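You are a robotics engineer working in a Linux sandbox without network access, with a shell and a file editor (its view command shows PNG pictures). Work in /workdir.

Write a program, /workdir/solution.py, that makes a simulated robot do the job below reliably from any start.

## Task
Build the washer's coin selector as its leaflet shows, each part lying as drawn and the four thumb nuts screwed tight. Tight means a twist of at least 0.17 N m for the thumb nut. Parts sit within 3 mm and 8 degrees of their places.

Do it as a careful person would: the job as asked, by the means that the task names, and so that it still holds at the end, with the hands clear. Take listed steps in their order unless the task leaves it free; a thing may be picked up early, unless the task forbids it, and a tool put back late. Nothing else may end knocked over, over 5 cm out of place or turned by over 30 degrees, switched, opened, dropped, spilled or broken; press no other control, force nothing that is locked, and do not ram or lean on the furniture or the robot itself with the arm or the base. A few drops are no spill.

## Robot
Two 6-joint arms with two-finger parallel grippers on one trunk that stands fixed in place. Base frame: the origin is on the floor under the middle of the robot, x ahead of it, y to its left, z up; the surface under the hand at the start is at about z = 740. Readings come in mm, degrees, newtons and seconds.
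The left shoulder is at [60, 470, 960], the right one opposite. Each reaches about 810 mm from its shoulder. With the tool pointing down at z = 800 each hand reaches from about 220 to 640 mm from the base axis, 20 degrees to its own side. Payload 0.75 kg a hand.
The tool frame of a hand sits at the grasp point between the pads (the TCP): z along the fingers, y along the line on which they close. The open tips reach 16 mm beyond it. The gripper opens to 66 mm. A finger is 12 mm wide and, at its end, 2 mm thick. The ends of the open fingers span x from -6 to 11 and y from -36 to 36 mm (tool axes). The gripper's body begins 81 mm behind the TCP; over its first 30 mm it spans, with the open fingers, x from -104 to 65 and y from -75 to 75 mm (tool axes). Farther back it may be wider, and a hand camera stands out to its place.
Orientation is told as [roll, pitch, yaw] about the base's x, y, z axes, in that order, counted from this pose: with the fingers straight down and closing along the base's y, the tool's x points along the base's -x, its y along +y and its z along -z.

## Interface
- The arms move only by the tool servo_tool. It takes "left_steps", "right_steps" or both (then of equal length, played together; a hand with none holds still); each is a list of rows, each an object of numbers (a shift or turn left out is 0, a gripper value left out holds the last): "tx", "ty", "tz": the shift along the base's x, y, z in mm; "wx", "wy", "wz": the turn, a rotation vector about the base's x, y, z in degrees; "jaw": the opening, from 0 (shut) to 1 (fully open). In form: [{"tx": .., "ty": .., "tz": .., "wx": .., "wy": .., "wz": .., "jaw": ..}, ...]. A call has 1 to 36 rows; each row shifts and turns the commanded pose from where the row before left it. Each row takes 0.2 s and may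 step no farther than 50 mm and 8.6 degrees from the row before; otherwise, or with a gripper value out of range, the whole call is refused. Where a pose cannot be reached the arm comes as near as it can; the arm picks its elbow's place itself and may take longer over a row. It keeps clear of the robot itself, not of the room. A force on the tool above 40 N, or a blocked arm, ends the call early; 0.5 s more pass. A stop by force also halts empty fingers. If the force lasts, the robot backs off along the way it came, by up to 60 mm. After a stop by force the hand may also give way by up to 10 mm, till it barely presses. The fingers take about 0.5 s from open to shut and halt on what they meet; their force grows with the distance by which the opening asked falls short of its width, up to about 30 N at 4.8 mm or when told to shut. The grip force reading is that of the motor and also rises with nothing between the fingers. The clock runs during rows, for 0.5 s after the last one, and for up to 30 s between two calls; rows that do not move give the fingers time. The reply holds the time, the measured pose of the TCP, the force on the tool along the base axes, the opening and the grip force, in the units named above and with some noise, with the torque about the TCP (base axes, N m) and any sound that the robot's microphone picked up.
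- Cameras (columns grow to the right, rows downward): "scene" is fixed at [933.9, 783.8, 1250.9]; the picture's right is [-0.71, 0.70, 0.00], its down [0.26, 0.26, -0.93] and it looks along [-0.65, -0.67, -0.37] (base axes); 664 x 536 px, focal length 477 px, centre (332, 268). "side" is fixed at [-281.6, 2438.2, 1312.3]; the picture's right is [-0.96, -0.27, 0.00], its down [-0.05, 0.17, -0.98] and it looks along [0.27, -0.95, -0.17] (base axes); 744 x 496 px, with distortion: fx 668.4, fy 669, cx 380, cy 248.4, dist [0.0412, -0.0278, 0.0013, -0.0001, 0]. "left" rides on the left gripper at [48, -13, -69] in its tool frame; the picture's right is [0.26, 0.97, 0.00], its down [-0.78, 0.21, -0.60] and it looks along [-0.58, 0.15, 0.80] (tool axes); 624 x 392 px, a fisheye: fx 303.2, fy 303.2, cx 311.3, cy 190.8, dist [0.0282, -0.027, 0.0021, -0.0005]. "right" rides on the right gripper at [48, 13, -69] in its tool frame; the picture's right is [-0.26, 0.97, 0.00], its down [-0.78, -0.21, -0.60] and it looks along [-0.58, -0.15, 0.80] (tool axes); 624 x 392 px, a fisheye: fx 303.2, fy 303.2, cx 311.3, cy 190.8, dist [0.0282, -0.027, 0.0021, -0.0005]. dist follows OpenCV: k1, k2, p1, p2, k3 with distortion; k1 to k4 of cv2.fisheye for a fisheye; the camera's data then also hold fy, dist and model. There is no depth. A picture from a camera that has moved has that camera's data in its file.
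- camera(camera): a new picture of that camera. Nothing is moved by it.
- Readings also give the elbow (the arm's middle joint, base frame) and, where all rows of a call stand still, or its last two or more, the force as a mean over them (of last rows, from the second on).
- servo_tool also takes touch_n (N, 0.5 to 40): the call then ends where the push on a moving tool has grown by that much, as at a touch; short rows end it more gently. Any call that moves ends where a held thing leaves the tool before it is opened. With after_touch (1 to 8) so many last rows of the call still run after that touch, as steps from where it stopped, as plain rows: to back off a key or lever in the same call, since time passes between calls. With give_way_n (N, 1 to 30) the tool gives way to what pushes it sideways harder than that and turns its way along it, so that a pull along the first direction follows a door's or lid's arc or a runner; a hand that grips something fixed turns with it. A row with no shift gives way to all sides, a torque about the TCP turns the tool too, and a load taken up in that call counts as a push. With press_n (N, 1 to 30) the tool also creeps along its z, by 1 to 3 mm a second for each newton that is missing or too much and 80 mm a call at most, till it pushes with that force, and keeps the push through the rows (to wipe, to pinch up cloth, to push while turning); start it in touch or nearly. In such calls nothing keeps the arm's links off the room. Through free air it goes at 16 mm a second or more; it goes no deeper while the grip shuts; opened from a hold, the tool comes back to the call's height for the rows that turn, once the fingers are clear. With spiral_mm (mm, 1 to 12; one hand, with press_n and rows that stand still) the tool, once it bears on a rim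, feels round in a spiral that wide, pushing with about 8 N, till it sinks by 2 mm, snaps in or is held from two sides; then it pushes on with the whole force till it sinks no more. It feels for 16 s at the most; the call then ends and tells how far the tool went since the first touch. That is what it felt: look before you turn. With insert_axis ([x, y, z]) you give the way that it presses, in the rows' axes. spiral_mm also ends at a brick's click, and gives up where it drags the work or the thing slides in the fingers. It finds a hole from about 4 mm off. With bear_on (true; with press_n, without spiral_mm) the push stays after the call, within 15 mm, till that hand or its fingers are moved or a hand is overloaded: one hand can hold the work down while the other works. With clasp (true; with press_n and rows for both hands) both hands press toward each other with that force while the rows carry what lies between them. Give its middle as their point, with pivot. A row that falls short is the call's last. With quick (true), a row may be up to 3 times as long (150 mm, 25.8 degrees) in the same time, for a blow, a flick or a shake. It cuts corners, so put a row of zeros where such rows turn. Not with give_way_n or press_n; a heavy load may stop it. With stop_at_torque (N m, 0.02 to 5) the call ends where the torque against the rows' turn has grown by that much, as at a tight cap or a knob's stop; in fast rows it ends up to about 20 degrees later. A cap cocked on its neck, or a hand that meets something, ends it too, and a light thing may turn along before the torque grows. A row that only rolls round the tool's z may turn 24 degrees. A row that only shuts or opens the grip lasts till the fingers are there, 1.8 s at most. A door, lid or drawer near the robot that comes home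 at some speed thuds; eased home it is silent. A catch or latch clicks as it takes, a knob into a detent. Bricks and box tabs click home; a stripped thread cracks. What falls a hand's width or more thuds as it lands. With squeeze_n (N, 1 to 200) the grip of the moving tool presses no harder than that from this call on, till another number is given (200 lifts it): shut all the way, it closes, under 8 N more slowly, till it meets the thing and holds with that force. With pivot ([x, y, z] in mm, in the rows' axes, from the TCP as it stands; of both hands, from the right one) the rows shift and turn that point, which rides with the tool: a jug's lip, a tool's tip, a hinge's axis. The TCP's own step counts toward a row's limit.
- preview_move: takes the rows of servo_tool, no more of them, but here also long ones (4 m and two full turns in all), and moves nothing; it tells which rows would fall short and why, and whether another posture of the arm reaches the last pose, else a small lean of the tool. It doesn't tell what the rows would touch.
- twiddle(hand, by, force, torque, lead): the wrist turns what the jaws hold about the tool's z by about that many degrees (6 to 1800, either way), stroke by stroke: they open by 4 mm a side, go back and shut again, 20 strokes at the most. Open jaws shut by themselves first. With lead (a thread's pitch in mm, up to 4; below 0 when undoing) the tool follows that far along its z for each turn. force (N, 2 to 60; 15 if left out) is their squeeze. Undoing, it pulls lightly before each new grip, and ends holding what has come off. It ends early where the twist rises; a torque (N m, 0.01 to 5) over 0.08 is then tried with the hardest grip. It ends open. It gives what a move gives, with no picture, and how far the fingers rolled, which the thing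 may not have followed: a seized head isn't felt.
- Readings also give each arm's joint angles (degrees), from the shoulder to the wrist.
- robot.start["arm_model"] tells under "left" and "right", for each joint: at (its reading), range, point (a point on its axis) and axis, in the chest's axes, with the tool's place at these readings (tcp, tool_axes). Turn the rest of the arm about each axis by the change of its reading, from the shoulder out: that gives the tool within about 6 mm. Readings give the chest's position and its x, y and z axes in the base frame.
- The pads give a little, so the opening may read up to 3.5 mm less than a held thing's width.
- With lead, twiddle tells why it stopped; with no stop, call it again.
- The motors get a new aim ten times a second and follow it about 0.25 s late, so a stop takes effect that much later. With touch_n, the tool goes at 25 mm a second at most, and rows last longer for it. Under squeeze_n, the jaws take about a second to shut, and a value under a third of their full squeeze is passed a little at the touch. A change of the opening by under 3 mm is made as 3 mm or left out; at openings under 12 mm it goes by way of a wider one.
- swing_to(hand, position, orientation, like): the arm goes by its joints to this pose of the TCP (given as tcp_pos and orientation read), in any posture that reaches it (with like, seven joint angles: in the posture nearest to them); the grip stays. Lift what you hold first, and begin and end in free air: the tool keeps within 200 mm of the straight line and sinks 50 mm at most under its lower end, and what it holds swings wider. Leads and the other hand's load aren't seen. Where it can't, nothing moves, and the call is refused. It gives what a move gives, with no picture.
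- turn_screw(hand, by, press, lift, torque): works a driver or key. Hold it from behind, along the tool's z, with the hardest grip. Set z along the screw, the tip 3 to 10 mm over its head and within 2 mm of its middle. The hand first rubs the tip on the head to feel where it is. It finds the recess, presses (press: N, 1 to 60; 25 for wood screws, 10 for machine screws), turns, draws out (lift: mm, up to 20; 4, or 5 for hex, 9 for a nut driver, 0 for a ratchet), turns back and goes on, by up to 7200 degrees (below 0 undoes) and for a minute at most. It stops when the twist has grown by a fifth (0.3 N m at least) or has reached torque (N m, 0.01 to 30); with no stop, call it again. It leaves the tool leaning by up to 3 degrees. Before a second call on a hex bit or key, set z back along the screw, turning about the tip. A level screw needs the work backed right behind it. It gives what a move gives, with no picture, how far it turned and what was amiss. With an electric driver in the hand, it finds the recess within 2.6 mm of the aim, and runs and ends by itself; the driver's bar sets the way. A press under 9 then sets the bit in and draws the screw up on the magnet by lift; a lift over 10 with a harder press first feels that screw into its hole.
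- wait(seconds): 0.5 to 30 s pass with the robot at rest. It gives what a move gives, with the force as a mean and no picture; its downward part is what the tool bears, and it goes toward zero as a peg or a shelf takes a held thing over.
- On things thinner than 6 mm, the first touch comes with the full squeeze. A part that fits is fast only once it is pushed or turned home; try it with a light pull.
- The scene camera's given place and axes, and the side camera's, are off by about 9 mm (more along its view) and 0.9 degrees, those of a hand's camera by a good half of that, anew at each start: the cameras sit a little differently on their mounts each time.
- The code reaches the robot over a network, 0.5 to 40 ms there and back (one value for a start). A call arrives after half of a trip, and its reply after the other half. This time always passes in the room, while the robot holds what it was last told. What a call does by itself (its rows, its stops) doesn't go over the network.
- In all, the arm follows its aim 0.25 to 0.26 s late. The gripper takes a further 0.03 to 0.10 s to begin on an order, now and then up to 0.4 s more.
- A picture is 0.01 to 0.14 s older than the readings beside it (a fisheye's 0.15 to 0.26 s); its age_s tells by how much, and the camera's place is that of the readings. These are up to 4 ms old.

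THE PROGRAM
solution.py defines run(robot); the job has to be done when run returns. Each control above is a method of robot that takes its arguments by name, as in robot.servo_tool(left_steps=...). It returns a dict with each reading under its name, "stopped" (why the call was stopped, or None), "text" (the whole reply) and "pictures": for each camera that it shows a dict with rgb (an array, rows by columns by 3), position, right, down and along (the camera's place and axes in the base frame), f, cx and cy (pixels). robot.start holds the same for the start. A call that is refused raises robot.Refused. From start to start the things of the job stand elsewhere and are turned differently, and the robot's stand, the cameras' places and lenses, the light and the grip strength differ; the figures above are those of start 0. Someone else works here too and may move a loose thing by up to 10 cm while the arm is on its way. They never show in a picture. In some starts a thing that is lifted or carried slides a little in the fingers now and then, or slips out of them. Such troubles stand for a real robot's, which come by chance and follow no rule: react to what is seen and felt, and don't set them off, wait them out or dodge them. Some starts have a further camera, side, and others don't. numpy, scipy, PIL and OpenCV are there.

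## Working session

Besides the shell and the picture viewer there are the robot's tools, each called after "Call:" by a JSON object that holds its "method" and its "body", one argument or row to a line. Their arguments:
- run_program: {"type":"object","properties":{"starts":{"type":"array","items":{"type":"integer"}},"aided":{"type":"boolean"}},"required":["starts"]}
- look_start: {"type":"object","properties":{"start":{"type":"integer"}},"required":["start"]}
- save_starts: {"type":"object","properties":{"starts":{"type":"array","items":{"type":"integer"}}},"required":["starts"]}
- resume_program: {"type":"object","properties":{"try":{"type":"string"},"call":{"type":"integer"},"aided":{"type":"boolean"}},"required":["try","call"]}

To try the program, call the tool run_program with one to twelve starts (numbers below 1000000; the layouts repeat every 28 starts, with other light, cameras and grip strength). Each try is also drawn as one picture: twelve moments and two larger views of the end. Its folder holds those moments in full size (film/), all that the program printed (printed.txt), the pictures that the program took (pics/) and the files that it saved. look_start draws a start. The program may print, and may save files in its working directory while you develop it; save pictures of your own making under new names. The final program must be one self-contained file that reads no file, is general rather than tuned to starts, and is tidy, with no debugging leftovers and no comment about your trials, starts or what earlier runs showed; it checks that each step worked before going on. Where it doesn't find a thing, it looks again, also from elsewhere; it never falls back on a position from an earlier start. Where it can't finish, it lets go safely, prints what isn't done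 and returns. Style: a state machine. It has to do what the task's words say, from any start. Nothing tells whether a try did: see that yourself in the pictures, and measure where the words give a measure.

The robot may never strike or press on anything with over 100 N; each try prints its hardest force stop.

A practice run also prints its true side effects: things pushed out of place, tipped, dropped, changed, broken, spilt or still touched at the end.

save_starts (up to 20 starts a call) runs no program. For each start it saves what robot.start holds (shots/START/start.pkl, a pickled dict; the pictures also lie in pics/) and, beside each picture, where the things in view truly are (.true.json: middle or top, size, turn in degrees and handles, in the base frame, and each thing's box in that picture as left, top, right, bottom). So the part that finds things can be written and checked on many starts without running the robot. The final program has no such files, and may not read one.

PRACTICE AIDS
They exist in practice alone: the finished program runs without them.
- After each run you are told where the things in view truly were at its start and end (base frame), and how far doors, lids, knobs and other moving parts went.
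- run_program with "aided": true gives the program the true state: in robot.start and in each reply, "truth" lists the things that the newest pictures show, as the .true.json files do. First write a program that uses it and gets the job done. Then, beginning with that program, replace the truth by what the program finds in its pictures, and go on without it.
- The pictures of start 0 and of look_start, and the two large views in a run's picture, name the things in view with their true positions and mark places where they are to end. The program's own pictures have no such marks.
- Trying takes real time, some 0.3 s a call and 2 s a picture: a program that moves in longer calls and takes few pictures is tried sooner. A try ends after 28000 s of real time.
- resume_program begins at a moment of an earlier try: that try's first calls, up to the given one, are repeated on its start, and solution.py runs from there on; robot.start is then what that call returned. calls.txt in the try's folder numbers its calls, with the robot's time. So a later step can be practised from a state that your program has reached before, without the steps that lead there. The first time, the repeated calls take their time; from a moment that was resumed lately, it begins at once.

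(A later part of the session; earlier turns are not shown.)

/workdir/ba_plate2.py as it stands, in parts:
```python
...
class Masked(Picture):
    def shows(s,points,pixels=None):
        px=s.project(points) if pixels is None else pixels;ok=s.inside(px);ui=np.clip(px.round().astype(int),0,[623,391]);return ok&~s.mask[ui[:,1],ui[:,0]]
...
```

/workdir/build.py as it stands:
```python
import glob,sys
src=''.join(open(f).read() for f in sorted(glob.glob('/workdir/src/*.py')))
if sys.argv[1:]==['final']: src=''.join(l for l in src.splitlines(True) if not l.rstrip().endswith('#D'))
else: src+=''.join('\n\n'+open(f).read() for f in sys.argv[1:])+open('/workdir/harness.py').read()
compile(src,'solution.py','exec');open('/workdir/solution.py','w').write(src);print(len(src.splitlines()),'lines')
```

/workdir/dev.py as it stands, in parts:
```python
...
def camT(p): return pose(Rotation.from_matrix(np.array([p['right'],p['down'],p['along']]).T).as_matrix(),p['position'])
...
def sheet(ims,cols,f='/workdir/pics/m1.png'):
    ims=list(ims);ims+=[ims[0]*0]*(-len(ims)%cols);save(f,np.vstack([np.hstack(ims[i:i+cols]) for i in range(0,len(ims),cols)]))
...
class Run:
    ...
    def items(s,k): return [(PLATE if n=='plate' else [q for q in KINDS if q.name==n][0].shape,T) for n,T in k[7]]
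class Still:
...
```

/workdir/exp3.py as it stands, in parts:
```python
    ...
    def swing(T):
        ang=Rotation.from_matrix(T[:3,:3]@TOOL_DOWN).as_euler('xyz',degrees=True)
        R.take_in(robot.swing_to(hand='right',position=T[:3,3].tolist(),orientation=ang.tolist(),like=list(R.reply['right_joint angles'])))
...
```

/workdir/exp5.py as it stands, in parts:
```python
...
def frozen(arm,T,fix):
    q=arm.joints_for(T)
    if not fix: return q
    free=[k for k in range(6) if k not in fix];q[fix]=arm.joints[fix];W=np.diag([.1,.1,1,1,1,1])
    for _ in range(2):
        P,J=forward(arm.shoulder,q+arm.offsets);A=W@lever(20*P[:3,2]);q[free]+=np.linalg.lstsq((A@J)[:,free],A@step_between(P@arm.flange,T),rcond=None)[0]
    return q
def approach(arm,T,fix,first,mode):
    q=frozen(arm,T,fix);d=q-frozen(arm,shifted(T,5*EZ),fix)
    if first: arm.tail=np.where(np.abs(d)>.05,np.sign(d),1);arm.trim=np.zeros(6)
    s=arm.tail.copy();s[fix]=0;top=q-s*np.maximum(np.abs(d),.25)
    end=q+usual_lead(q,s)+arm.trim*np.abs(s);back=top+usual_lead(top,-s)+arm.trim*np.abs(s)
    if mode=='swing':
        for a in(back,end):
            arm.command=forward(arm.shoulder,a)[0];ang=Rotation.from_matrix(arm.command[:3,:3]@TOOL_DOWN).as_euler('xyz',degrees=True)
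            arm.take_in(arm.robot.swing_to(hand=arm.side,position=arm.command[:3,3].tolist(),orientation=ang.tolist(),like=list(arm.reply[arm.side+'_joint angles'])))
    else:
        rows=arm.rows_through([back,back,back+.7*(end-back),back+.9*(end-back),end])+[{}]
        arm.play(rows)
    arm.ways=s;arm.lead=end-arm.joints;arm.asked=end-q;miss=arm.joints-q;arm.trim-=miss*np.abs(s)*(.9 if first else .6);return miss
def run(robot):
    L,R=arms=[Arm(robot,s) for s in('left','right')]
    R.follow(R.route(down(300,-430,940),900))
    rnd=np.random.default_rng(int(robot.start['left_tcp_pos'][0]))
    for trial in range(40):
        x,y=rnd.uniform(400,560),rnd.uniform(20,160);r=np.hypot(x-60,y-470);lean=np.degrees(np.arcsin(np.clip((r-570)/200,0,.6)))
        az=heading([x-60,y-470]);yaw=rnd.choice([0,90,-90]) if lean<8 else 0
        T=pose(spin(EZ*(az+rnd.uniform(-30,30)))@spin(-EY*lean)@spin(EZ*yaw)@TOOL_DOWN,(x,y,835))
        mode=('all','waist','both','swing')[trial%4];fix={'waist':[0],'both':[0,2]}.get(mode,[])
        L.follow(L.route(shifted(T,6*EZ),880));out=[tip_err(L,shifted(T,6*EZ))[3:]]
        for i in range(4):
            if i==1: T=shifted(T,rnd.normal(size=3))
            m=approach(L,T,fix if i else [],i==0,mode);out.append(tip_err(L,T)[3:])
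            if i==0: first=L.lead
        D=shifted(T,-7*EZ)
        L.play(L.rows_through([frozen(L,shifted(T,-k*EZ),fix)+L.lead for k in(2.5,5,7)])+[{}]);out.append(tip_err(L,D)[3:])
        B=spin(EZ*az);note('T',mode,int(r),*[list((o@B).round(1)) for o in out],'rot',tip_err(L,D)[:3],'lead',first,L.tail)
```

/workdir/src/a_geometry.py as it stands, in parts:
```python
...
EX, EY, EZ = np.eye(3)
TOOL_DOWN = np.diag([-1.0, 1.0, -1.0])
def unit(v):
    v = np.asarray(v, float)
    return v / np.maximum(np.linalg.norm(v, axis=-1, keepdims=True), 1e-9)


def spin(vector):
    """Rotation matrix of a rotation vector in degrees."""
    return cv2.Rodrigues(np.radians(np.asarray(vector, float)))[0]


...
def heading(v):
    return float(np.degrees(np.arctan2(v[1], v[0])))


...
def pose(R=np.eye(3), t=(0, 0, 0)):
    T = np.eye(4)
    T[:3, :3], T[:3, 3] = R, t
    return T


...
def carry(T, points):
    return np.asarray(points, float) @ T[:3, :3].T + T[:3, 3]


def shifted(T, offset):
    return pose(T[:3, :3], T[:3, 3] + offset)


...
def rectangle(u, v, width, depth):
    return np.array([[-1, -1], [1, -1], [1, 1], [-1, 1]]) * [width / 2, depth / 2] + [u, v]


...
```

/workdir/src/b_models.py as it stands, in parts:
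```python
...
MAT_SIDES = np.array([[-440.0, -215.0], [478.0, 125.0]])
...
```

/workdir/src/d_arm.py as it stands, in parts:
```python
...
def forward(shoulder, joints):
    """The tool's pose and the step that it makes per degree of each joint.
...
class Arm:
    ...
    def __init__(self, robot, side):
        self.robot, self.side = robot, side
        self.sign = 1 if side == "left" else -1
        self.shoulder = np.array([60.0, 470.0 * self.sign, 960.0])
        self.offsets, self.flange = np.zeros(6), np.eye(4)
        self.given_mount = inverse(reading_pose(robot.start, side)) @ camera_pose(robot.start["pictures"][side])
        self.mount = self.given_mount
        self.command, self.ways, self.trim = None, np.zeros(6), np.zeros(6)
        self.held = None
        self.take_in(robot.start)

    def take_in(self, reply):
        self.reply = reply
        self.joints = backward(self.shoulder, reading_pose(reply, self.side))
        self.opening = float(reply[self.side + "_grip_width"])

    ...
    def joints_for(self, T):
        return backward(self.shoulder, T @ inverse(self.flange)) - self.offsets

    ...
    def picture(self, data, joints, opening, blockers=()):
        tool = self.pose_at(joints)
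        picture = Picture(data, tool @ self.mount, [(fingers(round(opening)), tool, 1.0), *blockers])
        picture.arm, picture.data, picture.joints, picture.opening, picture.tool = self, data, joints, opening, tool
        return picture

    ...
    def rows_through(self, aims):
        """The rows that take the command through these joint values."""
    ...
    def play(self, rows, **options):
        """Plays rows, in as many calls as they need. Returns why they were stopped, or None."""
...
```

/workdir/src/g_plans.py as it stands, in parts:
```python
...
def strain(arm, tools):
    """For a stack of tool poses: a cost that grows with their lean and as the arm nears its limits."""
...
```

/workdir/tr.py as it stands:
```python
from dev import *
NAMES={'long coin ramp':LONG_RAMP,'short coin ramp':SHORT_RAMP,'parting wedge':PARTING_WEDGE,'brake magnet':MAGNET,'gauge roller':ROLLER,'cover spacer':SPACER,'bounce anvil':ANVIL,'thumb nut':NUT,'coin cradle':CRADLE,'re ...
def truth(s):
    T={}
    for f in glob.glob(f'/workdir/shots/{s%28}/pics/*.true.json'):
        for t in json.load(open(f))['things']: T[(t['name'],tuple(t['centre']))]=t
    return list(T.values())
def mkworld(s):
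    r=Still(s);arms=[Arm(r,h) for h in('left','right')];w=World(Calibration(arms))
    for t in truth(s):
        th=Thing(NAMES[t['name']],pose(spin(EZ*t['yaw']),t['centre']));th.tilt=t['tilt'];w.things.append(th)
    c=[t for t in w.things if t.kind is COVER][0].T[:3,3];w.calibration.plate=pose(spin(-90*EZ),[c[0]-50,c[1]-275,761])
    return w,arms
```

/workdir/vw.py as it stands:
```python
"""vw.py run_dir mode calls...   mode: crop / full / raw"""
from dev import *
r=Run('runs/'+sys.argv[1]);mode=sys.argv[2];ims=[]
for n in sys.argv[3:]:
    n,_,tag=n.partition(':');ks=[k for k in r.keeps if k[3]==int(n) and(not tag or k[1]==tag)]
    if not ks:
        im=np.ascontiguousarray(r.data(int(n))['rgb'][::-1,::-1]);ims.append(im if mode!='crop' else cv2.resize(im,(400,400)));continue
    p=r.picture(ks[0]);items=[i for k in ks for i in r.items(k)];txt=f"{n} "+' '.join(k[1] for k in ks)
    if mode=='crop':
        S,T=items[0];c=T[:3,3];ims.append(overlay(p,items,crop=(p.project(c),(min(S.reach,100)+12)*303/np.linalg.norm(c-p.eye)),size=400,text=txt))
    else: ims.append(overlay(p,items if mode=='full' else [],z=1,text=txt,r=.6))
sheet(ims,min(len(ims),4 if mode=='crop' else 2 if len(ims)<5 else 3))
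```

```bash
cd /workdir && cat > /tmp/a.py <<'EOF'
import re,numpy as np
np.set_printoptions(precision=2,suppress=True,linewidth=200)
D={}
for l in open('/workdir/runs/015_start25/notes.txt'):
    if '>>' in l: print(l[:200]);continue
    l=l.replace('np.float64','');m=l.split()[2];v=[float(x) for x in re.findall(r'-?\d+\.?\d*',l.split(m,1)[1])]
    D.setdefault(m,[]).append(v)
for m,v in D.items():
    v=np.array(v);e=v[:,1:19].reshape(-1,6,3);print(m);print(' rms',*np.sqrt((e**2).mean(0)));print(' mean',*e.mean(0));print(' rot rms',np.sqrt((v[:,19:22]**2).mean(0)))
    print(' lead*way mean',(v[:,22:28]).mean(0),'sd',v[:,22:28].std(0),'ways',v[:,28:].mean(0))
    print(' seq',v[:,23],v[:,24],v[:,0])
EOF
python3 /tmp/a.py
```

```text
all
 rms [2.13 1.12 2.92] [2.1  1.03 4.18] [1.04 0.87 1.64] [0.72 0.68 1.34] [1.03 0.98 1.78] [1.12 0.96 1.43]
 mean [-1.98  0.03 -2.7 ] [-1.89  0.79 -3.75] [-0.28 -0.56 -0.9 ] [-0.04 -0.36  0.11] [-0.2   0.17 -0.88] [-0.51  0.87 -0.02]
 rot rms [0.32 0.24 0.1 ]
 lead*way mean [ 0.07 -0.31 -0.44  0.07  0.1   0.03] sd [0.08 0.1  0.38 0.11 0.27 0.23] ways [ 1.   1.   1.   0.8 -1.   0.8]
 seq [-0.17 -0.27 -0.28 -0.36 -0.45 -0.19 -0.38 -0.16 -0.41 -0.4 ] [-0.39 -0.43 -0.36 -0.06  0.11 -0.99 -1.06 -0.78 -0.05 -0.43] [510. 562. 518. 526. 492. 651. 619. 539. 584. 645.]
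waist
 rms [2.11 1.46 3.22] [2.49 0.89 5.04] [1.13 0.5  1.32] [1.05 0.46 2.47] [0.87 0.37 1.46] [1.33 0.34 1.75]
 mean [-2.06 -0.32 -3.11] [-2.39  0.09 -4.77] [-0.42  0.18 -0.74] [ 0.25 -0.12 -0.31] [-0.08  0.03  0.57] [-0.99  0.09 -0.8 ]
 rot rms [0.4  0.41 0.15]
 lead*way mean [ 0.14 -0.29 -0.69  0.09  0.26  0.05] sd [0.08 0.17 0.25 0.12 0.1  0.15] ways [ 1.   1.   1.   0.8 -1.   1. ]
 seq [-0.2  -0.13 -0.32 -0.51  0.01 -0.55 -0.27 -0.14 -0.32 -0.47] [-1.07 -1.08 -0.34 -0.53 -0.87 -0.71 -0.38 -0.81 -0.58 -0.49] [660. 587. 533. 571. 579. 625. 547. 554. 646. 521.]
both
 rms [1.93 1.14 3.46] [2.31 0.41 4.51] [2.37 0.5  2.98] [2.64 0.35 3.23] [2.46 0.49 2.81] [1.38 0.35 2.17]
 mean [-1.74 -0.24 -3.33] [-2.09  0.03 -4.17] [-1.54  0.15 -2.07] [-1.87  0.17 -1.97] [-1.72 -0.19 -1.54] [-0.84  0.15 -0.95]
 rot rms [0.67 0.47 0.18]
 lead*way mean [ 0.13 -0.34 -0.47  0.14  0.08 -0.01] sd [0.05 0.23 0.47 0.1  0.29 0.13] ways [ 1.   1.   1.   0.8 -1.   0.6]
 seq [-0.29 -0.24 -0.43 -0.5  -0.5  -0.24 -0.69  0.02 -0.54  0.06] [-0.47 -0.76 -0.21  0.25 -0.8  -0.32  0.19 -0.89 -0.33 -1.34] [607. 653. 502. 534. 606. 515. 557. 539. 650. 575.]
swing
 rms [2.49 1.33 3.43] [1.44 0.4  2.43] [0.55 0.47 0.69] [0.54 0.42 0.82] [0.28 0.68 0.68] [0.69 0.9  0.88]
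 mean [-2.4   0.15 -3.27] [-1.4  -0.34 -2.32] [-0.28  0.39 -0.57] [-0.08 -0.01 -0.48] [-0.06  0.3   0.44] [-0.41  0.72 -0.72]
 rot rms [0.18 0.11 0.16]
 lead*way mean [ 0.17 -0.34 -0.12  0.14 -0.18  0.2 ] sd [0.04 0.1  0.22 0.09 0.21 0.14] ways [ 1.  1.  1.  1. -1.  1.]
 seq [-0.26 -0.31 -0.38 -0.34 -0.21 -0.19 -0.46 -0.28 -0.53 -0.41] [-0.28 -0.25 -0.21 -0.37 -0.13 -0.32  0.11 -0.21  0.36  0.06] [526. 614. 605. 628. 494. 538. 569. 552. 518. 533.]
```

```bash
cd /workdir && python3 - <<'EOF'
s=open('exp5.py').read()
s=s.replace("""    if mode=='swing':
        for a in(back,end):
            arm.command=forward(arm.shoulder,a)[0];ang=Rotation.from_matrix(arm.command[:3,:3]@TOOL_DOWN).as_euler('xyz',degrees=True)
            arm.take_in(arm.robot.swing_to(hand=arm.side,position=arm.command[:3,3].tolist(),orientation=ang.tolist(),like=list(arm.reply[arm.side+'_joint angles'])))
    else:
        rows=arm.rows_through([back,back,back+.7*(end-back),back+.9*(end-back),end])+[{}]""","""    if mode.startswith('swing'):
        for a in(back,end): swing(arm,a)
    else:
        rows=arm.rows_through([back,back]+[back+f*(end-back) for f in(.3,.5,.62,.72,.8,.87,.93,.97,1)])+[{}]""")
s=s.replace("def approach","""def swing(arm,a):
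    arm.command=forward(arm.shoulder,a)[0];ang=Rotation.from_matrix(arm.command[:3,:3]@TOOL_DOWN).as_euler('xyz',degrees=True)
    arm.take_in(arm.robot.swing_to(hand=arm.side,position=arm.command[:3,3].tolist(),orientation=ang.tolist(),like=list(arm.reply[arm.side+'_joint angles'])))
def approach""")
s=s.replace("""mode=('all','waist','both','swing')[trial%4];fix={'waist':[0],'both':[0,2]}.get(mode,[])""","""mode=('slow','swingwaist','swingboth')[trial%3];fix=[0,2] if mode=='swingboth' else [0]""")
s=s.replace("""        L.play(L.rows_through([frozen(L,shifted(T,-k*EZ),fix)+L.lead for k in(2.5,5,7)])+[{}]);out""","""        if mode=='slow': L.play(L.rows_through([frozen(L,shifted(T,-k*EZ),fix)+L.lead for k in(1,2,3,4,5,6,7)])+[{}])
        else: swing(L,frozen(L,D,fix)+L.lead)
        out""").replace('range(40)','range(36)')
open('exp5.py','w').write(s)
EOF
python3 build.py exp5.py; sed -i 's/015_start25/016_start25/' /tmp/a.py
```

```text
1152 lines
```

Call:
{"method": "run_program", "body": {
  "starts": [25]
}}

```text
start 25: the program ran to its end; ended at 474 s after 315 calls; force stops 0; side effects: none; picture: runs/016_start25/film.png
truly, at the start (base frame, mm): long coin ramp middle [364.0, 49.0, 758.0], turned 149.0 degrees; short coin ramp middle [317.0, -324.0, 758.0], turned -152.0 degrees; parting wedge middle [518.0, -268.0, 758.0], turned 160.0 degrees; brake magnet middle [428.0, -128.0, 758.0], turned 8.0 degrees; gauge roller middle [399.0, -378.0, 758.0], turned 65.0 degrees; bounce anvil middle [578.0, -322.0, 758.0], turned -43.0 degrees; coin cradle middle [445.0, 138.0, 758.0], turned -50.0 degrees; return lever middle [387.0, -302.0, 758.0], turned 69.0 degrees; counting switch middle [346.0, -44.0, 758.0], turned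 4.0 degrees; selector cover middle [540.0, 275.0, 776.0], turned -90.0 degrees; cover spacer middle [300.0, -43.0, 759.0], turned 11.0 degrees; cover spacer middle [599.0, 12.0, 759.0], turned 78.0 degrees; cover spacer middle [300.0, 273.0, 759.0], turned 95.0 degrees; cover spacer middle [424.0, 411.0, 759.0], turned 134.0 degrees; thumb nut middle [324.0, 217.0, 757.0], turned -82.0 degrees; thumb nut middle [611.0, 96.0, 757.0], turned -34.0 degrees
truly, at the end (base frame, mm): long coin ramp middle [364.0, 49.0, 758.0], turned 149.0 degrees; short coin ramp middle [317.0, -324.0, 758.0], turned -152.0 degrees; parting wedge middle [518.0, -268.0, 758.0], turned 160.0 degrees; brake magnet middle [428.0, -128.0, 758.0], turned 8.0 degrees; gauge roller middle [399.0, -378.0, 758.0], turned 65.0 degrees; bounce anvil middle [578.0, -322.0, 758.0], turned -43.0 degrees; coin cradle middle [445.0, 138.0, 758.0], turned -50.0 degrees; return lever middle [387.0, -302.0, 758.0], turned 69.0 degrees; counting switch middle [346.0, -44.0, 758.0], turned 4.0 degrees; selector cover middle [540.0, 275.0, 776.0], turned -90.0 degrees; cover spacer middle [300.0, -43.0, 759.0], turned 11.0 degrees; cover spacer middle [599.0, 12.0, 759.0], turned 78.0 degrees; cover spacer middle [300.0, 273.0, 759.0], turned 95.0 degrees; cover spacer middle [424.0, 411.0, 759.0], turned 134.0 degrees; thumb nut middle [324.0, 217.0, 757.0], turned -82.0 degrees; thumb nut middle [611.0, 96.0, 757.0], turned -34.0 degrees
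calls 315 real 263 cpu 2
```

```bash
cd /workdir && python3 /tmp/a.py
```

```text
slow
 rms [2.3  1.21 3.34] [2.64 0.58 4.79] [1.12 0.64 2.33] [0.67 0.47 1.49] [1.04 0.56 1.5 ] [0.98 0.45 1.99]
 mean [-2.15  0.33 -3.1 ] [-2.48  0.27 -4.62] [-0.33  0.12 -0.71] [-0.02  0.05  0.11] [-0.09  0.17 -0.49] [0.09 0.04 0.77]
 rot rms [0.19 0.29 0.22]
 lead*way mean [ 0.13 -0.39 -0.45  0.04  0.01  0.03] sd [0.05 0.15 0.26 0.12 0.24 0.13] ways [ 1.    1.    1.    0.83 -1.    1.  ]
 seq [-0.59 -0.46 -0.53 -0.37 -0.49 -0.28 -0.33 -0.15 -0.19 -0.52 -0.19 -0.57] [-0.31 -0.33 -0.69 -0.68 -0.26 -0.62 -0.41 -0.87 -0.54 -0.22 -0.63  0.11] [510. 526. 653. 533. 526. 628. 606. 625. 619. 569. 539. 646.]
swingwaist
 rms [2.24 1.91 3.19] [1.45 0.31 2.49] [0.55 0.53 0.83] [0.38 0.54 0.78] [0.3  0.35 0.5 ] [1.05 0.52 1.52]
 mean [-2.13 -0.15 -2.98] [-1.39 -0.02 -2.31] [-0.38  0.28 -0.54] [ 0.12  0.07 -0.06] [ 0.12 -0.09 -0.02] [-0.68  0.16 -0.72]
 rot rms [0.31 0.26 0.18]
 lead*way mean [ 0.14 -0.32 -0.15  0.13 -0.15  0.12] sd [0.04 0.15 0.33 0.11 0.26 0.2 ] ways [ 1.    1.    1.    0.83 -1.    0.83]
 seq [-0.29 -0.67 -0.54 -0.2  -0.28 -0.23 -0.31 -0.46 -0.29 -0.32 -0.1  -0.17] [-0.5   0.5   0.12 -0.24 -0.29 -0.09 -0.    0.25 -0.16 -0.09 -0.51 -0.76] [660. 562. 614. 502. 571. 492. 494. 515. 547. 539. 552. 650.]
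swingboth
 rms [2.14 1.14 3.45] [1.58 0.37 2.61] [1.2  0.87 1.66] [1.38 0.68 1.75] [0.89 0.62 1.12] [0.75 0.33 0.86]
 mean [-1.99 -0.56 -3.27] [-1.56 -0.13 -2.52] [-0.51  0.53 -0.77] [-0.33  0.16 -0.75] [-0.41 -0.28 -0.53] [-0.17  0.16 -0.21]
 rot rms [0.43 0.31 0.15]
 lead*way mean [ 0.14 -0.32 -0.19  0.17 -0.15  0.09] sd [0.04 0.12 0.23 0.1  0.2  0.19] ways [ 1.    1.    1.    1.   -1.    0.67]
 seq [-0.18 -0.59 -0.28 -0.32 -0.31 -0.23 -0.37 -0.36 -0.19 -0.49 -0.21 -0.31] [-0.43  0.19 -0.24 -0.19 -0.1  -0.51 -0.34 -0.13 -0.38  0.24 -0.39 -0.06] [607. 587. 518. 605. 534. 579. 651. 538. 557. 554. 584. 518.]
```

```bash
cd /workdir
cat > /tmp/a.py <<'EOF'
import sys; sys.path.insert(0,'/workdir')
from tr import *
ims=[]
for s in (0,1,4,6,9,14,18,19,22):
    w,arms=mkworld(s);d=Still(s).start['pictures']['scene'];C=camT(d)
    xs=np.arange(200,860,1.6);ys=np.arange(700,-700,-2.2)
    ys=np.arange(680,-680,-2.2);xs=np.arange(900,180,-2.2)
    P=np.stack(np.meshgrid(xs,ys,[751],indexing='ij'),-1)[:,:,0]
    c=(P-C[:3,3])@C[:3,:3];px=(c[...,:2]/c[...,2:]*d['f']+[d['cx'],d['cy']]).astype(np.float32)
    im=cv2.remap(d['rgb'],px,None,cv2.INTER_CUBIC)
    def pt(p): return (int((680-p[1])/2.2),int((900-p[0])/2.2))
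    for r in ([MAT_SIDES[0],(MAT_SIDES[1][0],MAT_SIDES[0][1]),MAT_SIDES[1],(MAT_SIDES[0][0],MAT_SIDES[1][1])],rectangle(0,0,194,134)):
        q=[pt(carry(w.plate,[*p,0])) for p in r];cv2.polylines(im,[np.array(q)],True,(255,0,255),1)
    cv2.putText(im,str(s),(5,20),0,.7,(255,0,0),2);ims.append(im)
sheet(ims,3)
EOF
python3 /tmp/a.py
```

```text
(no output)
```

View /workdir/pics/m1.png

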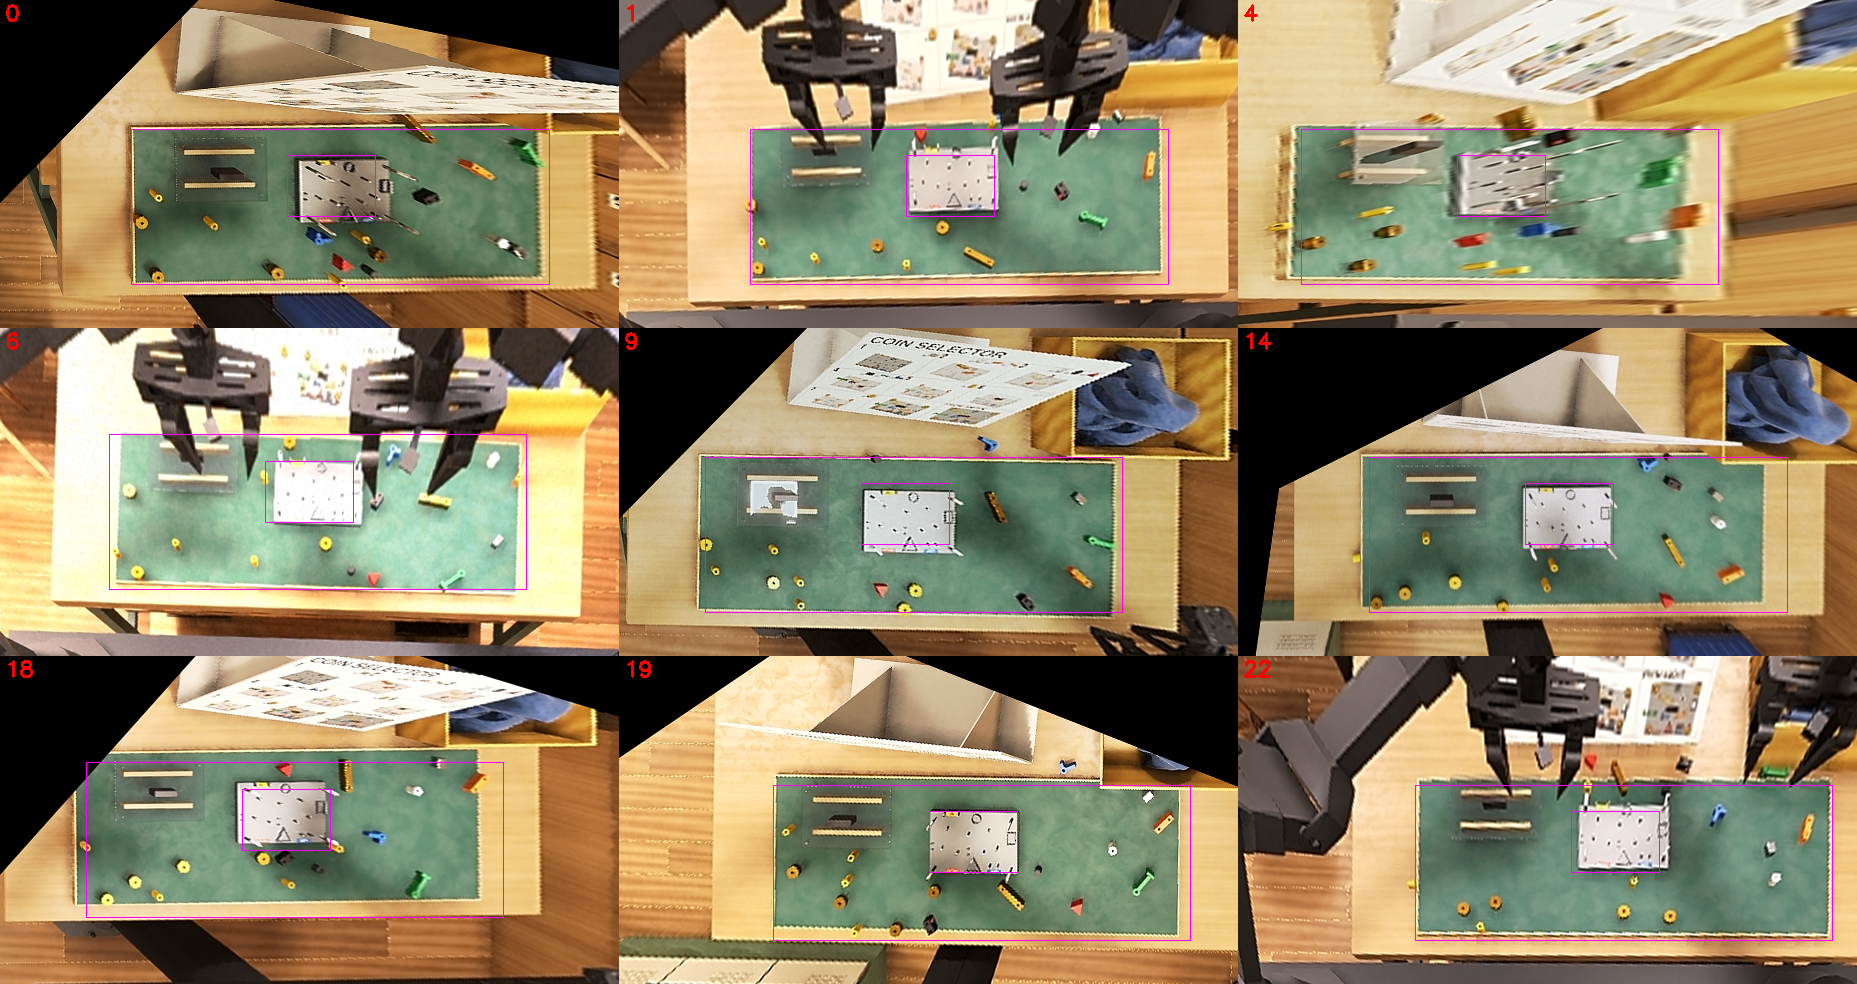

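```bash
cd /workdir && cat > /tmp/a.py <<'EOF'
import sys; sys.path.insert(0,'/workdir')
from tr import *
# coverage of survey viewpoints
def viewpoint(arm,target,distance,turn=0,back=0):
    out=unit((np.asarray(target,float)-arm.shoulder)*[1,1,0])
    for lean in range(-15,50,5):
        R=spin(EZ*heading(out))@spin(-EY*lean)@spin(EZ*turn)@TOOL_DOWN
        T=pose(R,np.asarray(target)-R@[-12-back,0,distance])
        if strain(arm,T[None])[0]-(lean/22)**2<1.0: return T,lean
    return None,None
w,arms=mkworld(25);arm=arms[0];data=Still(25).start['pictures']['left']
xs=np.arange(250,701,15);ys=np.arange(-60,601,15);P=np.stack(np.meshgrid(xs,ys,[755],indexing='ij'),-1).reshape(-1,3).astype(float)
def cover(T):
    p=arm.picture(data,arm.joints_for(T),66);ok=np.ones(len(P),bool)
    for d in([20,0,0],[-20,0,0],[0,20,0],[0,-20,0]): ok&=p.shows(P+d)
    v=P-p.eye;return ok&(np.linalg.norm(v,axis=1)<340)
import itertools
for dist in(150,180):
  for XS,YS in(((310,450,590),(40,270,490)),((330,560),(20,170,330,490)),((310,450,600),(20,170,330,490))):
    n=0;leans=[]
    for x in XS:
        for y in YS:
            T,l=viewpoint(arm,(x,y,751),dist);leans.append(l)
            if T is not None: n=n+cover(T)
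    print(dist,XS,YS,leans,[(n>=k).mean().round(2) for k in(1,2,3)])
    if dist==180 and len(XS)*len(YS)==9: print('\n'.join(''.join(str(min(v,9)) for v in row[::-1]) for row in n.reshape(len(xs),len(ys))[::-2]))
EOF
python3 /tmp/a.py
```

```text
150 (310, 450, 590) (40, 270, 490) [-10, -15, -15, 0, -15, -15, 20, 0, -5] [np.float64(0.88), np.float64(0.56), np.float64(0.22)]
150 (330, 560) (20, 170, 330, 490) [-5, -15, -15, -15, 15, 0, -10, -10] [np.float64(0.88), np.float64(0.53), np.float64(0.13)]
150 (310, 450, 600) (20, 170, 330, 490) [-10, -15, -15, -15, 5, -15, -15, -15, 20, 10, 0, -5] [np.float64(0.94), np.float64(0.74), np.float64(0.47)]
180 (310, 450, 590) (40, 270, 490) [-10, -15, -15, 5, -15, -15, 20, 0, -5] [np.float64(0.9), np.float64(0.53), np.float64(0.15)]
111111111111000000011112222222111111111111000
011122222332211001113433333221111111111111110
112222223333111222223443333222221111111111111
222222233333222222223344333333332211112211110
222222233333322221112222233333344322222222221
122222322231111000011112333333322222222222222
113222222322111111122343333331112222221112222
122222222333112222222233222222332211111111223
222222223332333222222233222222233331111112221
222222222222112221111222233333333223111222211
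122222111111111111111221113333333322222222222
111111111211111122222221111112222222221122222
111111112222222222222222111100001112211111122
111111111111111222211111111000000011111111111
111111111100000000000111111110000000111111000
111110000000000000000000011111111110001111100
180 (330, 560) (20, 170, 330, 490) [-5, -15, -15, -15, 15, 5, -5, -10] [np.float64(0.88), np.float64(0.48), np.float64(0.09)]
180 (310, 450, 600) (20, 170, 330, 490) [-5, -15, -15, -15, 5, -10, -15, -15, 20, 10, 0, -5] [np.float64(0.94), np.float64(0.7), np.float64(0.38)]
```

```bash
cd /workdir && python3 - <<'EOF'
s=open('/tmp/a.py').read()
s=s.replace("def cover(T):","def cover(T,o):").replace("arm.joints_for(T),66)","arm.joints_for(T),o)")
i=s.index("for dist in")
s=s[:i]+'''
for dist,back,ops in((170,0,(66,66)),(170,0,(0,0)),(170,0,(66,0)),(170,-30,(0,0)),(170,-30,(66,66)),(170,-30,(0,66))):
  for XS,YS in(((290,440,590),(30,260,490)),((290,440,590),(20,180,340,500))):
    n=0;leans=[];k=0
    for x in XS:
        for y in YS:
            T,l=viewpoint(arm,(x,y,751),dist,0,back);leans.append(l);k+=1
            if T is not None: n=n+cover(T,ops[k%2])
    print(dist,back,ops,len(YS),leans,[float((n>=k).mean().round(2)) for k in(1,2,3)])
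    if ops==(0,0) and back==-30 and len(XS)*len(YS)==9: print('\\n'.join(''.join(str(min(v,9)) for v in row[::-1]) for row in n.reshape(len(xs),len(ys))[::-2]))
'''
exec(s)
EOF
```

```text
170 0 (66, 66) 3 [-10, -15, -15, 5, -15, -15, 20, 0, -5] [0.92, 0.53, 0.15]
170 0 (66, 66) 4 [-10, -15, -15, -15, 5, -15, -15, -15, 20, 5, -5, -5] [0.95, 0.72, 0.4]
170 0 (0, 0) 3 [-10, -15, -15, 5, -15, -15, 20, 0, -5] [0.81, 0.42, 0.08]
170 0 (0, 0) 4 [-10, -15, -15, -15, 5, -15, -15, -15, 20, 5, -5, -5] [0.93, 0.64, 0.21]
170 0 (66, 0) 3 [-10, -15, -15, 5, -15, -15, 20, 0, -5] [0.86, 0.46, 0.12]
170 0 (66, 0) 4 [-10, -15, -15, -15, 5, -15, -15, -15, 20, 5, -5, -5] [0.93, 0.68, 0.33]
170 -30 (0, 0) 3 [-5, -15, -15, 10, -15, -15, 25, 5, 0] [0.81, 0.41, 0.07]
000000000012222222221111111111111221111100000
110000001222222222222211111122222222211111001
111111112222223322232222222222222222221111111
111111122222333333222211111122233333332111111
111111111112211222211110122222222222223111111
111000000012222222222111111111112222222100111
000000000222222223322211111111111111122210000
111111111222222333442222211111133333333321000
111111111222233333333211111122222223333321111
111111100001112222222210112222222222223321111
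111000000012222222222221000011222222222211111
000000000222222222222222100000011122222210011
111111111111122222222222200000000011122110000
111111111111110000011111111111111110111222110
111111110000000000000001111111111111112221111
111000000000000000000000001111111111111121111
170 -30 (0, 0) 4 [-5, -15, -15, -15, 10, -10, -15, -15, 25, 10, 0, 0] [0.92, 0.65, 0.21]
170 -30 (66, 66) 3 [-5, -15, -15, 10, -15, -15, 25, 5, 0] [0.89, 0.52, 0.14]
170 -30 (66, 66) 4 [-5, -15, -15, -15, 10, -10, -15, -15, 25, 10, 0, 0] [0.92, 0.69, 0.39]
170 -30 (0, 66) 3 [-5, -15, -15, 10, -15, -15, 25, 5, 0] [0.89, 0.43, 0.09]
170 -30 (0, 66) 4 [-5, -15, -15, -15, 10, -10, -15, -15, 25, 10, 0, 0] [0.92, 0.6, 0.27]
```

```bash
cd /workdir && grep -E "=====|locate|grip|in hand|down|spiral|pressed|check|mount|cal " runs/011_start25/notes.txt | grep -v '>>' | cut -c1-150
```

```text
[13] mount left [-0.01 -0.02  0.16  1.19 -0.6   2.48] 0.98
[21] cal [498.83   7.22 761.37] -89.10 [-0.13  0.24 -0.39  2.85 -1.89 -2.75 -0.02 -0.09 -0.06  1.04 -0.13  0.07  0.    0.    0.    0.    0.    0.    0
[34] mount right [ 0.27  0.06  0.23 -4.24  0.56  5.63] 0.98
[42] cal [483.47  -7.16 761.68] -90.98 [-2.03  0.27 -0.46  2.87 -1.85 -2.76 -0.01 -0.09 -0.06  1.04 -0.11 -0.09 -1.38 -0.71  1.15  2.03  1.22 -2.28 -0
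[43] ===== roller right 0.93 lean 10.00
[45] locate roller 0.80 56 [-0.4  -0.14  1.07 -9.19 -2.67  2.78]
[47] locate roller 0.90 56 [-0.41 -0.24  0.94 -0.69 -0.74 -0.87]
[49] grip 16.80 18 31.50 [ 0.27 -0.14 -0.05  0.14  0.51 -0.3 ]
[51] in hand roller 0.89 44 [ 0.48 -1.    0.09 -0.3   0.1  -0.72] pos [ 3.86  0.1  12.88]
[53] in hand roller 0.73 44 [-0.28 -1.18 -0.06 -0.22 -0.16  0.72] pos [ 3.64 -0.06 13.6 ]
[55] in hand roller 0.78 44 [-0.34  0.19 -0.07 -0.12  0.03  0.31] pos [ 3.51 -0.03 13.91]
[57] down roller part err [ 0.87 -0.41  0.36  1.05  3.61  4.28] F [0.0, 0.7, 5.0] w 16.80
[58] spiral roller part err [ 2.    0.23  4.37  1.8   2.99 -0.82] F [-18.6, -4.3, 6.0] w 16.80
[59] in hand roller 0.80 44 [ 0.16 -3.41  0.22  0.19  0.11 -1.11] pos [ 3.7   0.09 12.8 ]
[62] check roller 0.68 [1.07 1.55 0.38 1.54 0.3  0.84]
[62] ===== short ramp right 0.22 lean 5.01
[64] locate short ramp 0.27 106 [-0.04  0.01  0.75 -8.35  8.13 -2.28]
[66] locate short ramp 0.23 137 [-0.07 -0.01 -4.32 -1.05  1.01  0.32]
[68] grip 0.00 12 25.10 [ 0.03 -0.09 -0.3   0.41  0.28 -0.01]
[70] in hand short ramp 0.22 66 [0.84 2.75 0.59 0.44 0.12 0.27] pos [ 3.95  0.12 12.99]
[72] in hand short ramp 0.22 66 [-1.11 -1.15 -0.81 -0.44  0.25 -0.36] pos [ 3.07  0.25 12.36]
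[74] in hand short ramp 0.26 66 [1.46 2.95 0.13 0.51 0.23 0.18] pos [ 4.01  0.23 12.9 ]
[79] down short ramp part err [-0.26 -0.14  0.19 -0.08 -1.97 -3.46] F [-13.9, -14.2, 2.9] w 0.00
[80] in hand short ramp 0.27 66 [-0.13 -1.    1.11 -0.56 -0.3   0.8 ] pos [ 2.95 -0.3  13.52]
[83] check short ramp 0.23 [ 0.17  0.52 -1.31  0.45 -0.88 -3.76]
[83] ===== long ramp left 4.06 lean 25.00
[87] locate long ramp 0.82 154 [-1.8   0.93 -0.46  1.18 -3.18  0.1 ]
[89] locate long ramp 0.83 154 [-1.58  0.9   0.01 -0.37 -0.29 -0.81]
[91] grip 11.20 12 32.10 [-0.04 -0.2   0.02  0.42  0.43 -0.09]
[93] in hand long ramp 0.63 117 [ 1.26 -0.02  0.04  1.38  0.2   0.69] pos [ 4.15  0.2  15.62]
[96] in hand long ramp 0.67 115 [-0.1  -0.31  0.24  0.63 -0.05 -0.41] pos [ 4.78  0.15 15.21]
[98] in hand long ramp 0.68 115 [ 0.04 -0.8   0.13  0.15 -0.03 -0.15] pos [ 4.93  0.11 15.06]
[104] down long ramp part err [-0.23 -0.35  0.04  0.85 -0.25  4.82] F [1.6, -0.9, 2.9] w 11.20
[105] spiral long ramp part err [-1.51  0.21  0.37  1.72 -0.64 -1.32] F [7.5, -6.3, 7.3] w 11.20
[106] in hand long ramp 0.64 114 [-0.87 -3.24  0.31  0.2   0.08 -0.66] pos [ 5.14  0.2  14.4 ]
[109] check long ramp 0.65 [ 0.05 -0.06 -0.15  0.29  0.57 -1.01]
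[109] ===== anvil right 1.50 lean 0.02
[112] locate anvil 0.64 57 [-0.33  0.19 -0.28 -2.18 -6.12  0.75]
[114] locate anvil 0.61 75 [ 1.31  0.79 -1.28 -1.21 -1.27 -2.38]
[119] grip 12.70 14 32.00 [-0.08  0.08 -0.3  -0.1  -0.1  -0.3 ]
[121] in hand anvil 0.62 41 [ 1.81  3.53  0.47  1.03 -0.32 -1.3 ] pos [ 6.96 -0.32 11.69]
[124] in hand anvil 0.52 39 [ 0.36  0.11 -0.46 -1.91 -0.6   3.89] pos [ 5.04 -0.93 15.58]
[126] in hand anvil 0.59 44 [ 1.66 -2.59  1.14 -0.43 -0.31  1.4 ] pos [ 4.61 -1.24 16.98]
[132] down anvil part err [ 0.42  0.02  0.21 -2.01  2.1   3.13] F [-14.1, -8.2, 11.7] w 12.70
[133] spiral anvil part err [ 0.22  0.43 -0.17 -2.41  1.96 -0.34] F [5.5, 4.6, 1.7] w 12.90
[134] in hand anvil 0.55 42 [-1.54  1.06  0.19  2.61  1.06 -1.98] pos [ 7.22 -0.18 14.99]
[137] check anvil 0.76 [-2.5  15.59  0.89 -2.04  0.08 -6.13]
[137] ===== magnet right 5.03 lean 24.98
[140] locate magnet 0.68 37 [ 0.3   0.38  8.41 -1.04 -4.87 -4.25]
[142] locate magnet 0.64 34 [ -0.68   0.8  -13.31  -0.64  -1.27  -6.82]
[147] grip 32.20 16 0.10 [-0.14  0.53  0.46 -2.72 -0.11  0.57]
[149] in hand magnet 0.51 37 [-1.46  1.4  -1.03  0.24  0.55  0.24] pos [-1.5   0.55 21.26]
[152] in hand magnet 0.18 35 [ 1.1  -2.92  0.63 -0.69  0.09  0.27] pos [-2.19  0.64 21.53]
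[154] in hand magnet 0.44 36 [-0.36 -2.72 -0.06  1.73  0.83  0.55] pos [ 0.23  1.38 21.81]
[157] down magnet part err [-0.06  0.05  0.03 -1.95 -0.6  -1.95] F [1.3, 2.2, 4.5] w 33.00
[158] in hand magnet 0.34 37 [-2.02  2.78 -0.75  0.87 -0.02  0.6 ] pos [ 1.1   1.36 22.41]
[161] check magnet 0.73 [ 1.41 -0.39  0.53  1.18 -1.39  3.25]
[161] ===== wedge right 1.73 lean 4.97
[163] locate wedge 0.87 66 [-0.17 -0.05 -1.25 -3.33 -5.5   1.41]
[165] locate wedge 0.89 66 [ 0.19  0.27  0.19 -0.22  0.08 -0.71]
[168] grip 22.70 24 32.50 [-0.09  0.04 -0.01 -0.22 -0.9  -0.7 ]
[170] in hand wedge 0.83 49 [ 0.56 -0.76  0.51 -0.55 -0.15 -0.45] pos [ 2.61 -0.15 16.15]
[173] in hand wedge 0.76 48 [-1.53  2.06 -0.69 -0.68 -0.11  1.14] pos [ 1.93 -0.26 17.29]
[175] in hand wedge 0.83 48 [ 0.63  0.85  0.23  0.06 -0.07 -0.02] pos [ 1.99 -0.34 17.27]
[181] down wedge part err [-0.23  0.24 -0.01 -1.21 -0.11 -0.38] F [-12.3, -14.7, 3.8] w 22.70
[182] in hand wedge 0.75 49 [ 1.23 -1.61  0.35 -0.17 -0.12  0.09] pos [ 1.82 -0.46 17.36]
[185] check wedge 0.70 [ 3.53 -0.26 -0.05  0.61 -0.11  1.52]
[185] ===== switch right 0.30 lean 0.01
[188] locate switch 0.66 103 [-0.09  0.07 -1.2   0.11 -1.75 -0.36]
[190] locate switch 0.78 124 [ 0.07  0.18  0.7   0.2  -0.37  0.91]
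[192] grip 15.10 16 32.00 [ 0.1  -0.1  -0.    0.21  0.08 -0.11]
[194] in hand switch 0.83 73 [ 0.37 -0.7   0.05 -0.25 -0.06  0.  ] pos [-1.47 -1.56 12.51]
[196] in hand switch 0.84 73 [ 0.22  0.36  0.04 -0.   -0.02 -0.08] pos [-1.47 -1.58 12.42]
[198] in hand switch 0.84 74 [ 0.27  0.15 -0.03 -0.02 -0.02  0.08] pos [-1.49 -1.6  12.51]
[200] down switch part err [-0.19  0.21  0.04  0.95  0.65  0.57] F [-9.4, -12.0, 3.1] w 15.10
[201] in hand switch 0.84 75 [-0.04 -0.18 -0.09 -0.09 -0.09  0.19] pos [-1.58 -1.69 12.69]
[204] check switch 0.83 [ 0.56 -0.12  0.43  1.15 -0.01 -0.68]
[204] ===== lever right 7.85 lean 35.01
[206] locate lever 0.48 162 [ 0.52  0.09 -1.07 -3.05 -2.24  3.67]
[208] locate lever 0.46 160 [ 0.18 -0.11  0.45  1.43  2.5   1.92]
[211] grip 14.70 15 31.80 [ 0.02 -0.2   0.11  0.49 -0.14 -0.22]
[213] in hand lever 0.42 113 [-0.6   1.56 -0.16  0.56  0.23 -0.49] pos [-12.75   0.23  26.  ]
[215] in hand lever 0.25 110 [-0.12  2.19 -0.86  0.7   0.18  0.63] pos [-12.05   0.42  26.63]
[217] in hand lever 0.20 104 [-2.54  1.04  0.08 -0.03 -0.07  0.87] pos [-12.78   0.16  26.87]
[223] down lever part err [ 1.27 -0.32 -0.13  1.75  4.1  14.98] F [-11.1, -11.2, 17.1] w 13.70
[224] spiral lever part err [ 1.24 -0.96 -3.83  2.69  2.66 14.82] F [9.3, 9.3, 8.2] w 13.70
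[225] in hand lever 0.24 100 [-0.64 -0.57 -1.5   1.32  0.85  0.38] pos [-11.43   1.08  26.39]
[228] check lever 0.21 [ 1.18  0.31  0.57 -0.62 -0.09  0.37]
[228] ===== cradle left 1.51 lean 10.00
[231] locate cradle 0.83 111 [ 0.47 -0.55 -0.58  4.85 -4.33 -0.85]
[233] locate cradle 0.83 110 [ 0.29 -0.42 -0.14  0.63 -0.03 -0.1 ]
[236] grip 34.90 36 31.50 [ 0.27 -0.04  0.15  0.84  0.49  0.31]
[238] in hand cradle 0.83 90 [-0.07 -0.24 -0.19  0.93  0.22 -0.27] pos [ 0.67  0.22 14.76]
[240] in hand cradle 0.82 90 [-0.15 -0.16 -0.06  0.04 -0.02 -0.13] pos [ 0.71  0.2  14.63]
[242] in hand cradle 0.81 90 [-0.01  0.09  0.09  0.02  0.   -0.02] pos [ 0.73  0.21 14.61]
[245] down cradle part err [-0.15 -0.04  0.14  0.44  0.51 -1.29] F [2.5, -2.5, 4.0] w 34.90
[246] in hand cradle 0.79 90 [-0.08  0.29 -0.02  0.02  0.01  0.14] pos [ 0.75  0.21 14.75]
[249] check cradle 0.85 [ 0.59 -1.85  0.8   0.8   0.66  0.69]
```

```bash
cd /workdir && grep -E "^\[14[3-8]\]" runs/011_start25/notes.txt | cut -c1-260; python3 vw.py 011_start25 crop 112 114 121 124 126 134 137 140 142 149 161 185
```

```text
[143]    >> servo_tool right joints allow a turn about the tool's z of: [80.0, -260.0]
[143] follow right 6 want [-0.06  2.63  0.47  2.08 -2.59 -2.75] miss [-0.02 -0.63 -0.04  0.05  0.56  0.08] mm [0.2  1.09 5.59] 
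[144]    >> servo_tool right joints allow a turn about the tool's z of: [80.0, -260.0]
[144] follow right 2 want [ 0.02  0.63  0.04 -0.05 -0.56 -0.08] miss [-0.01 -0.61 -0.05  0.06  0.49 -0.01] mm [0.4  1.18 5.48] 
[145]    >> servo_tool right joints allow a turn about the tool's z of: [80.0, -260.0]
[145] follow right 2 want [ 0.01  0.61  0.05 -0.06 -0.49  0.01] miss [-0.02 -0.59 -0.06  0.05  0.18  0.44] mm [1.5  1.24 5.34] 
[146]    >> servo_tool right joints allow a turn about the tool's z of: [80.0, -260.0]
[146] follow right 2 want [ 0.02  0.59  0.06 -0.05 -0.18 -0.44] miss [-0.05 -0.59 -0.02  0.24  0.16  0.25] mm [1.51 1.25 5.36] 
[147]    >> servo_tool right joints allow a turn about the tool's z of: [80.0, -260.0] | stops so far: 1, the hardest at 46 N | stopped in row 1 (right hand): the force on the tool passed its limit at 46 N (the readings are from after the stop); the commanded 
[147] grip 32.20 16 0.10 [-0.14  0.53  0.46 -2.72 -0.11  0.57]
[148]    >> servo_tool right joints allow a turn about the tool's z of: [80.0, -260.0] | stops so far: 1, the hardest at 46 N
[148] follow right 5 want [-0.   -3.17  0.   -2.    2.58  2.72] miss [-0.02 -0.8  -0.19  0.08 -0.34  0.06] mm [4.2  2.14 7.8 ] 
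```

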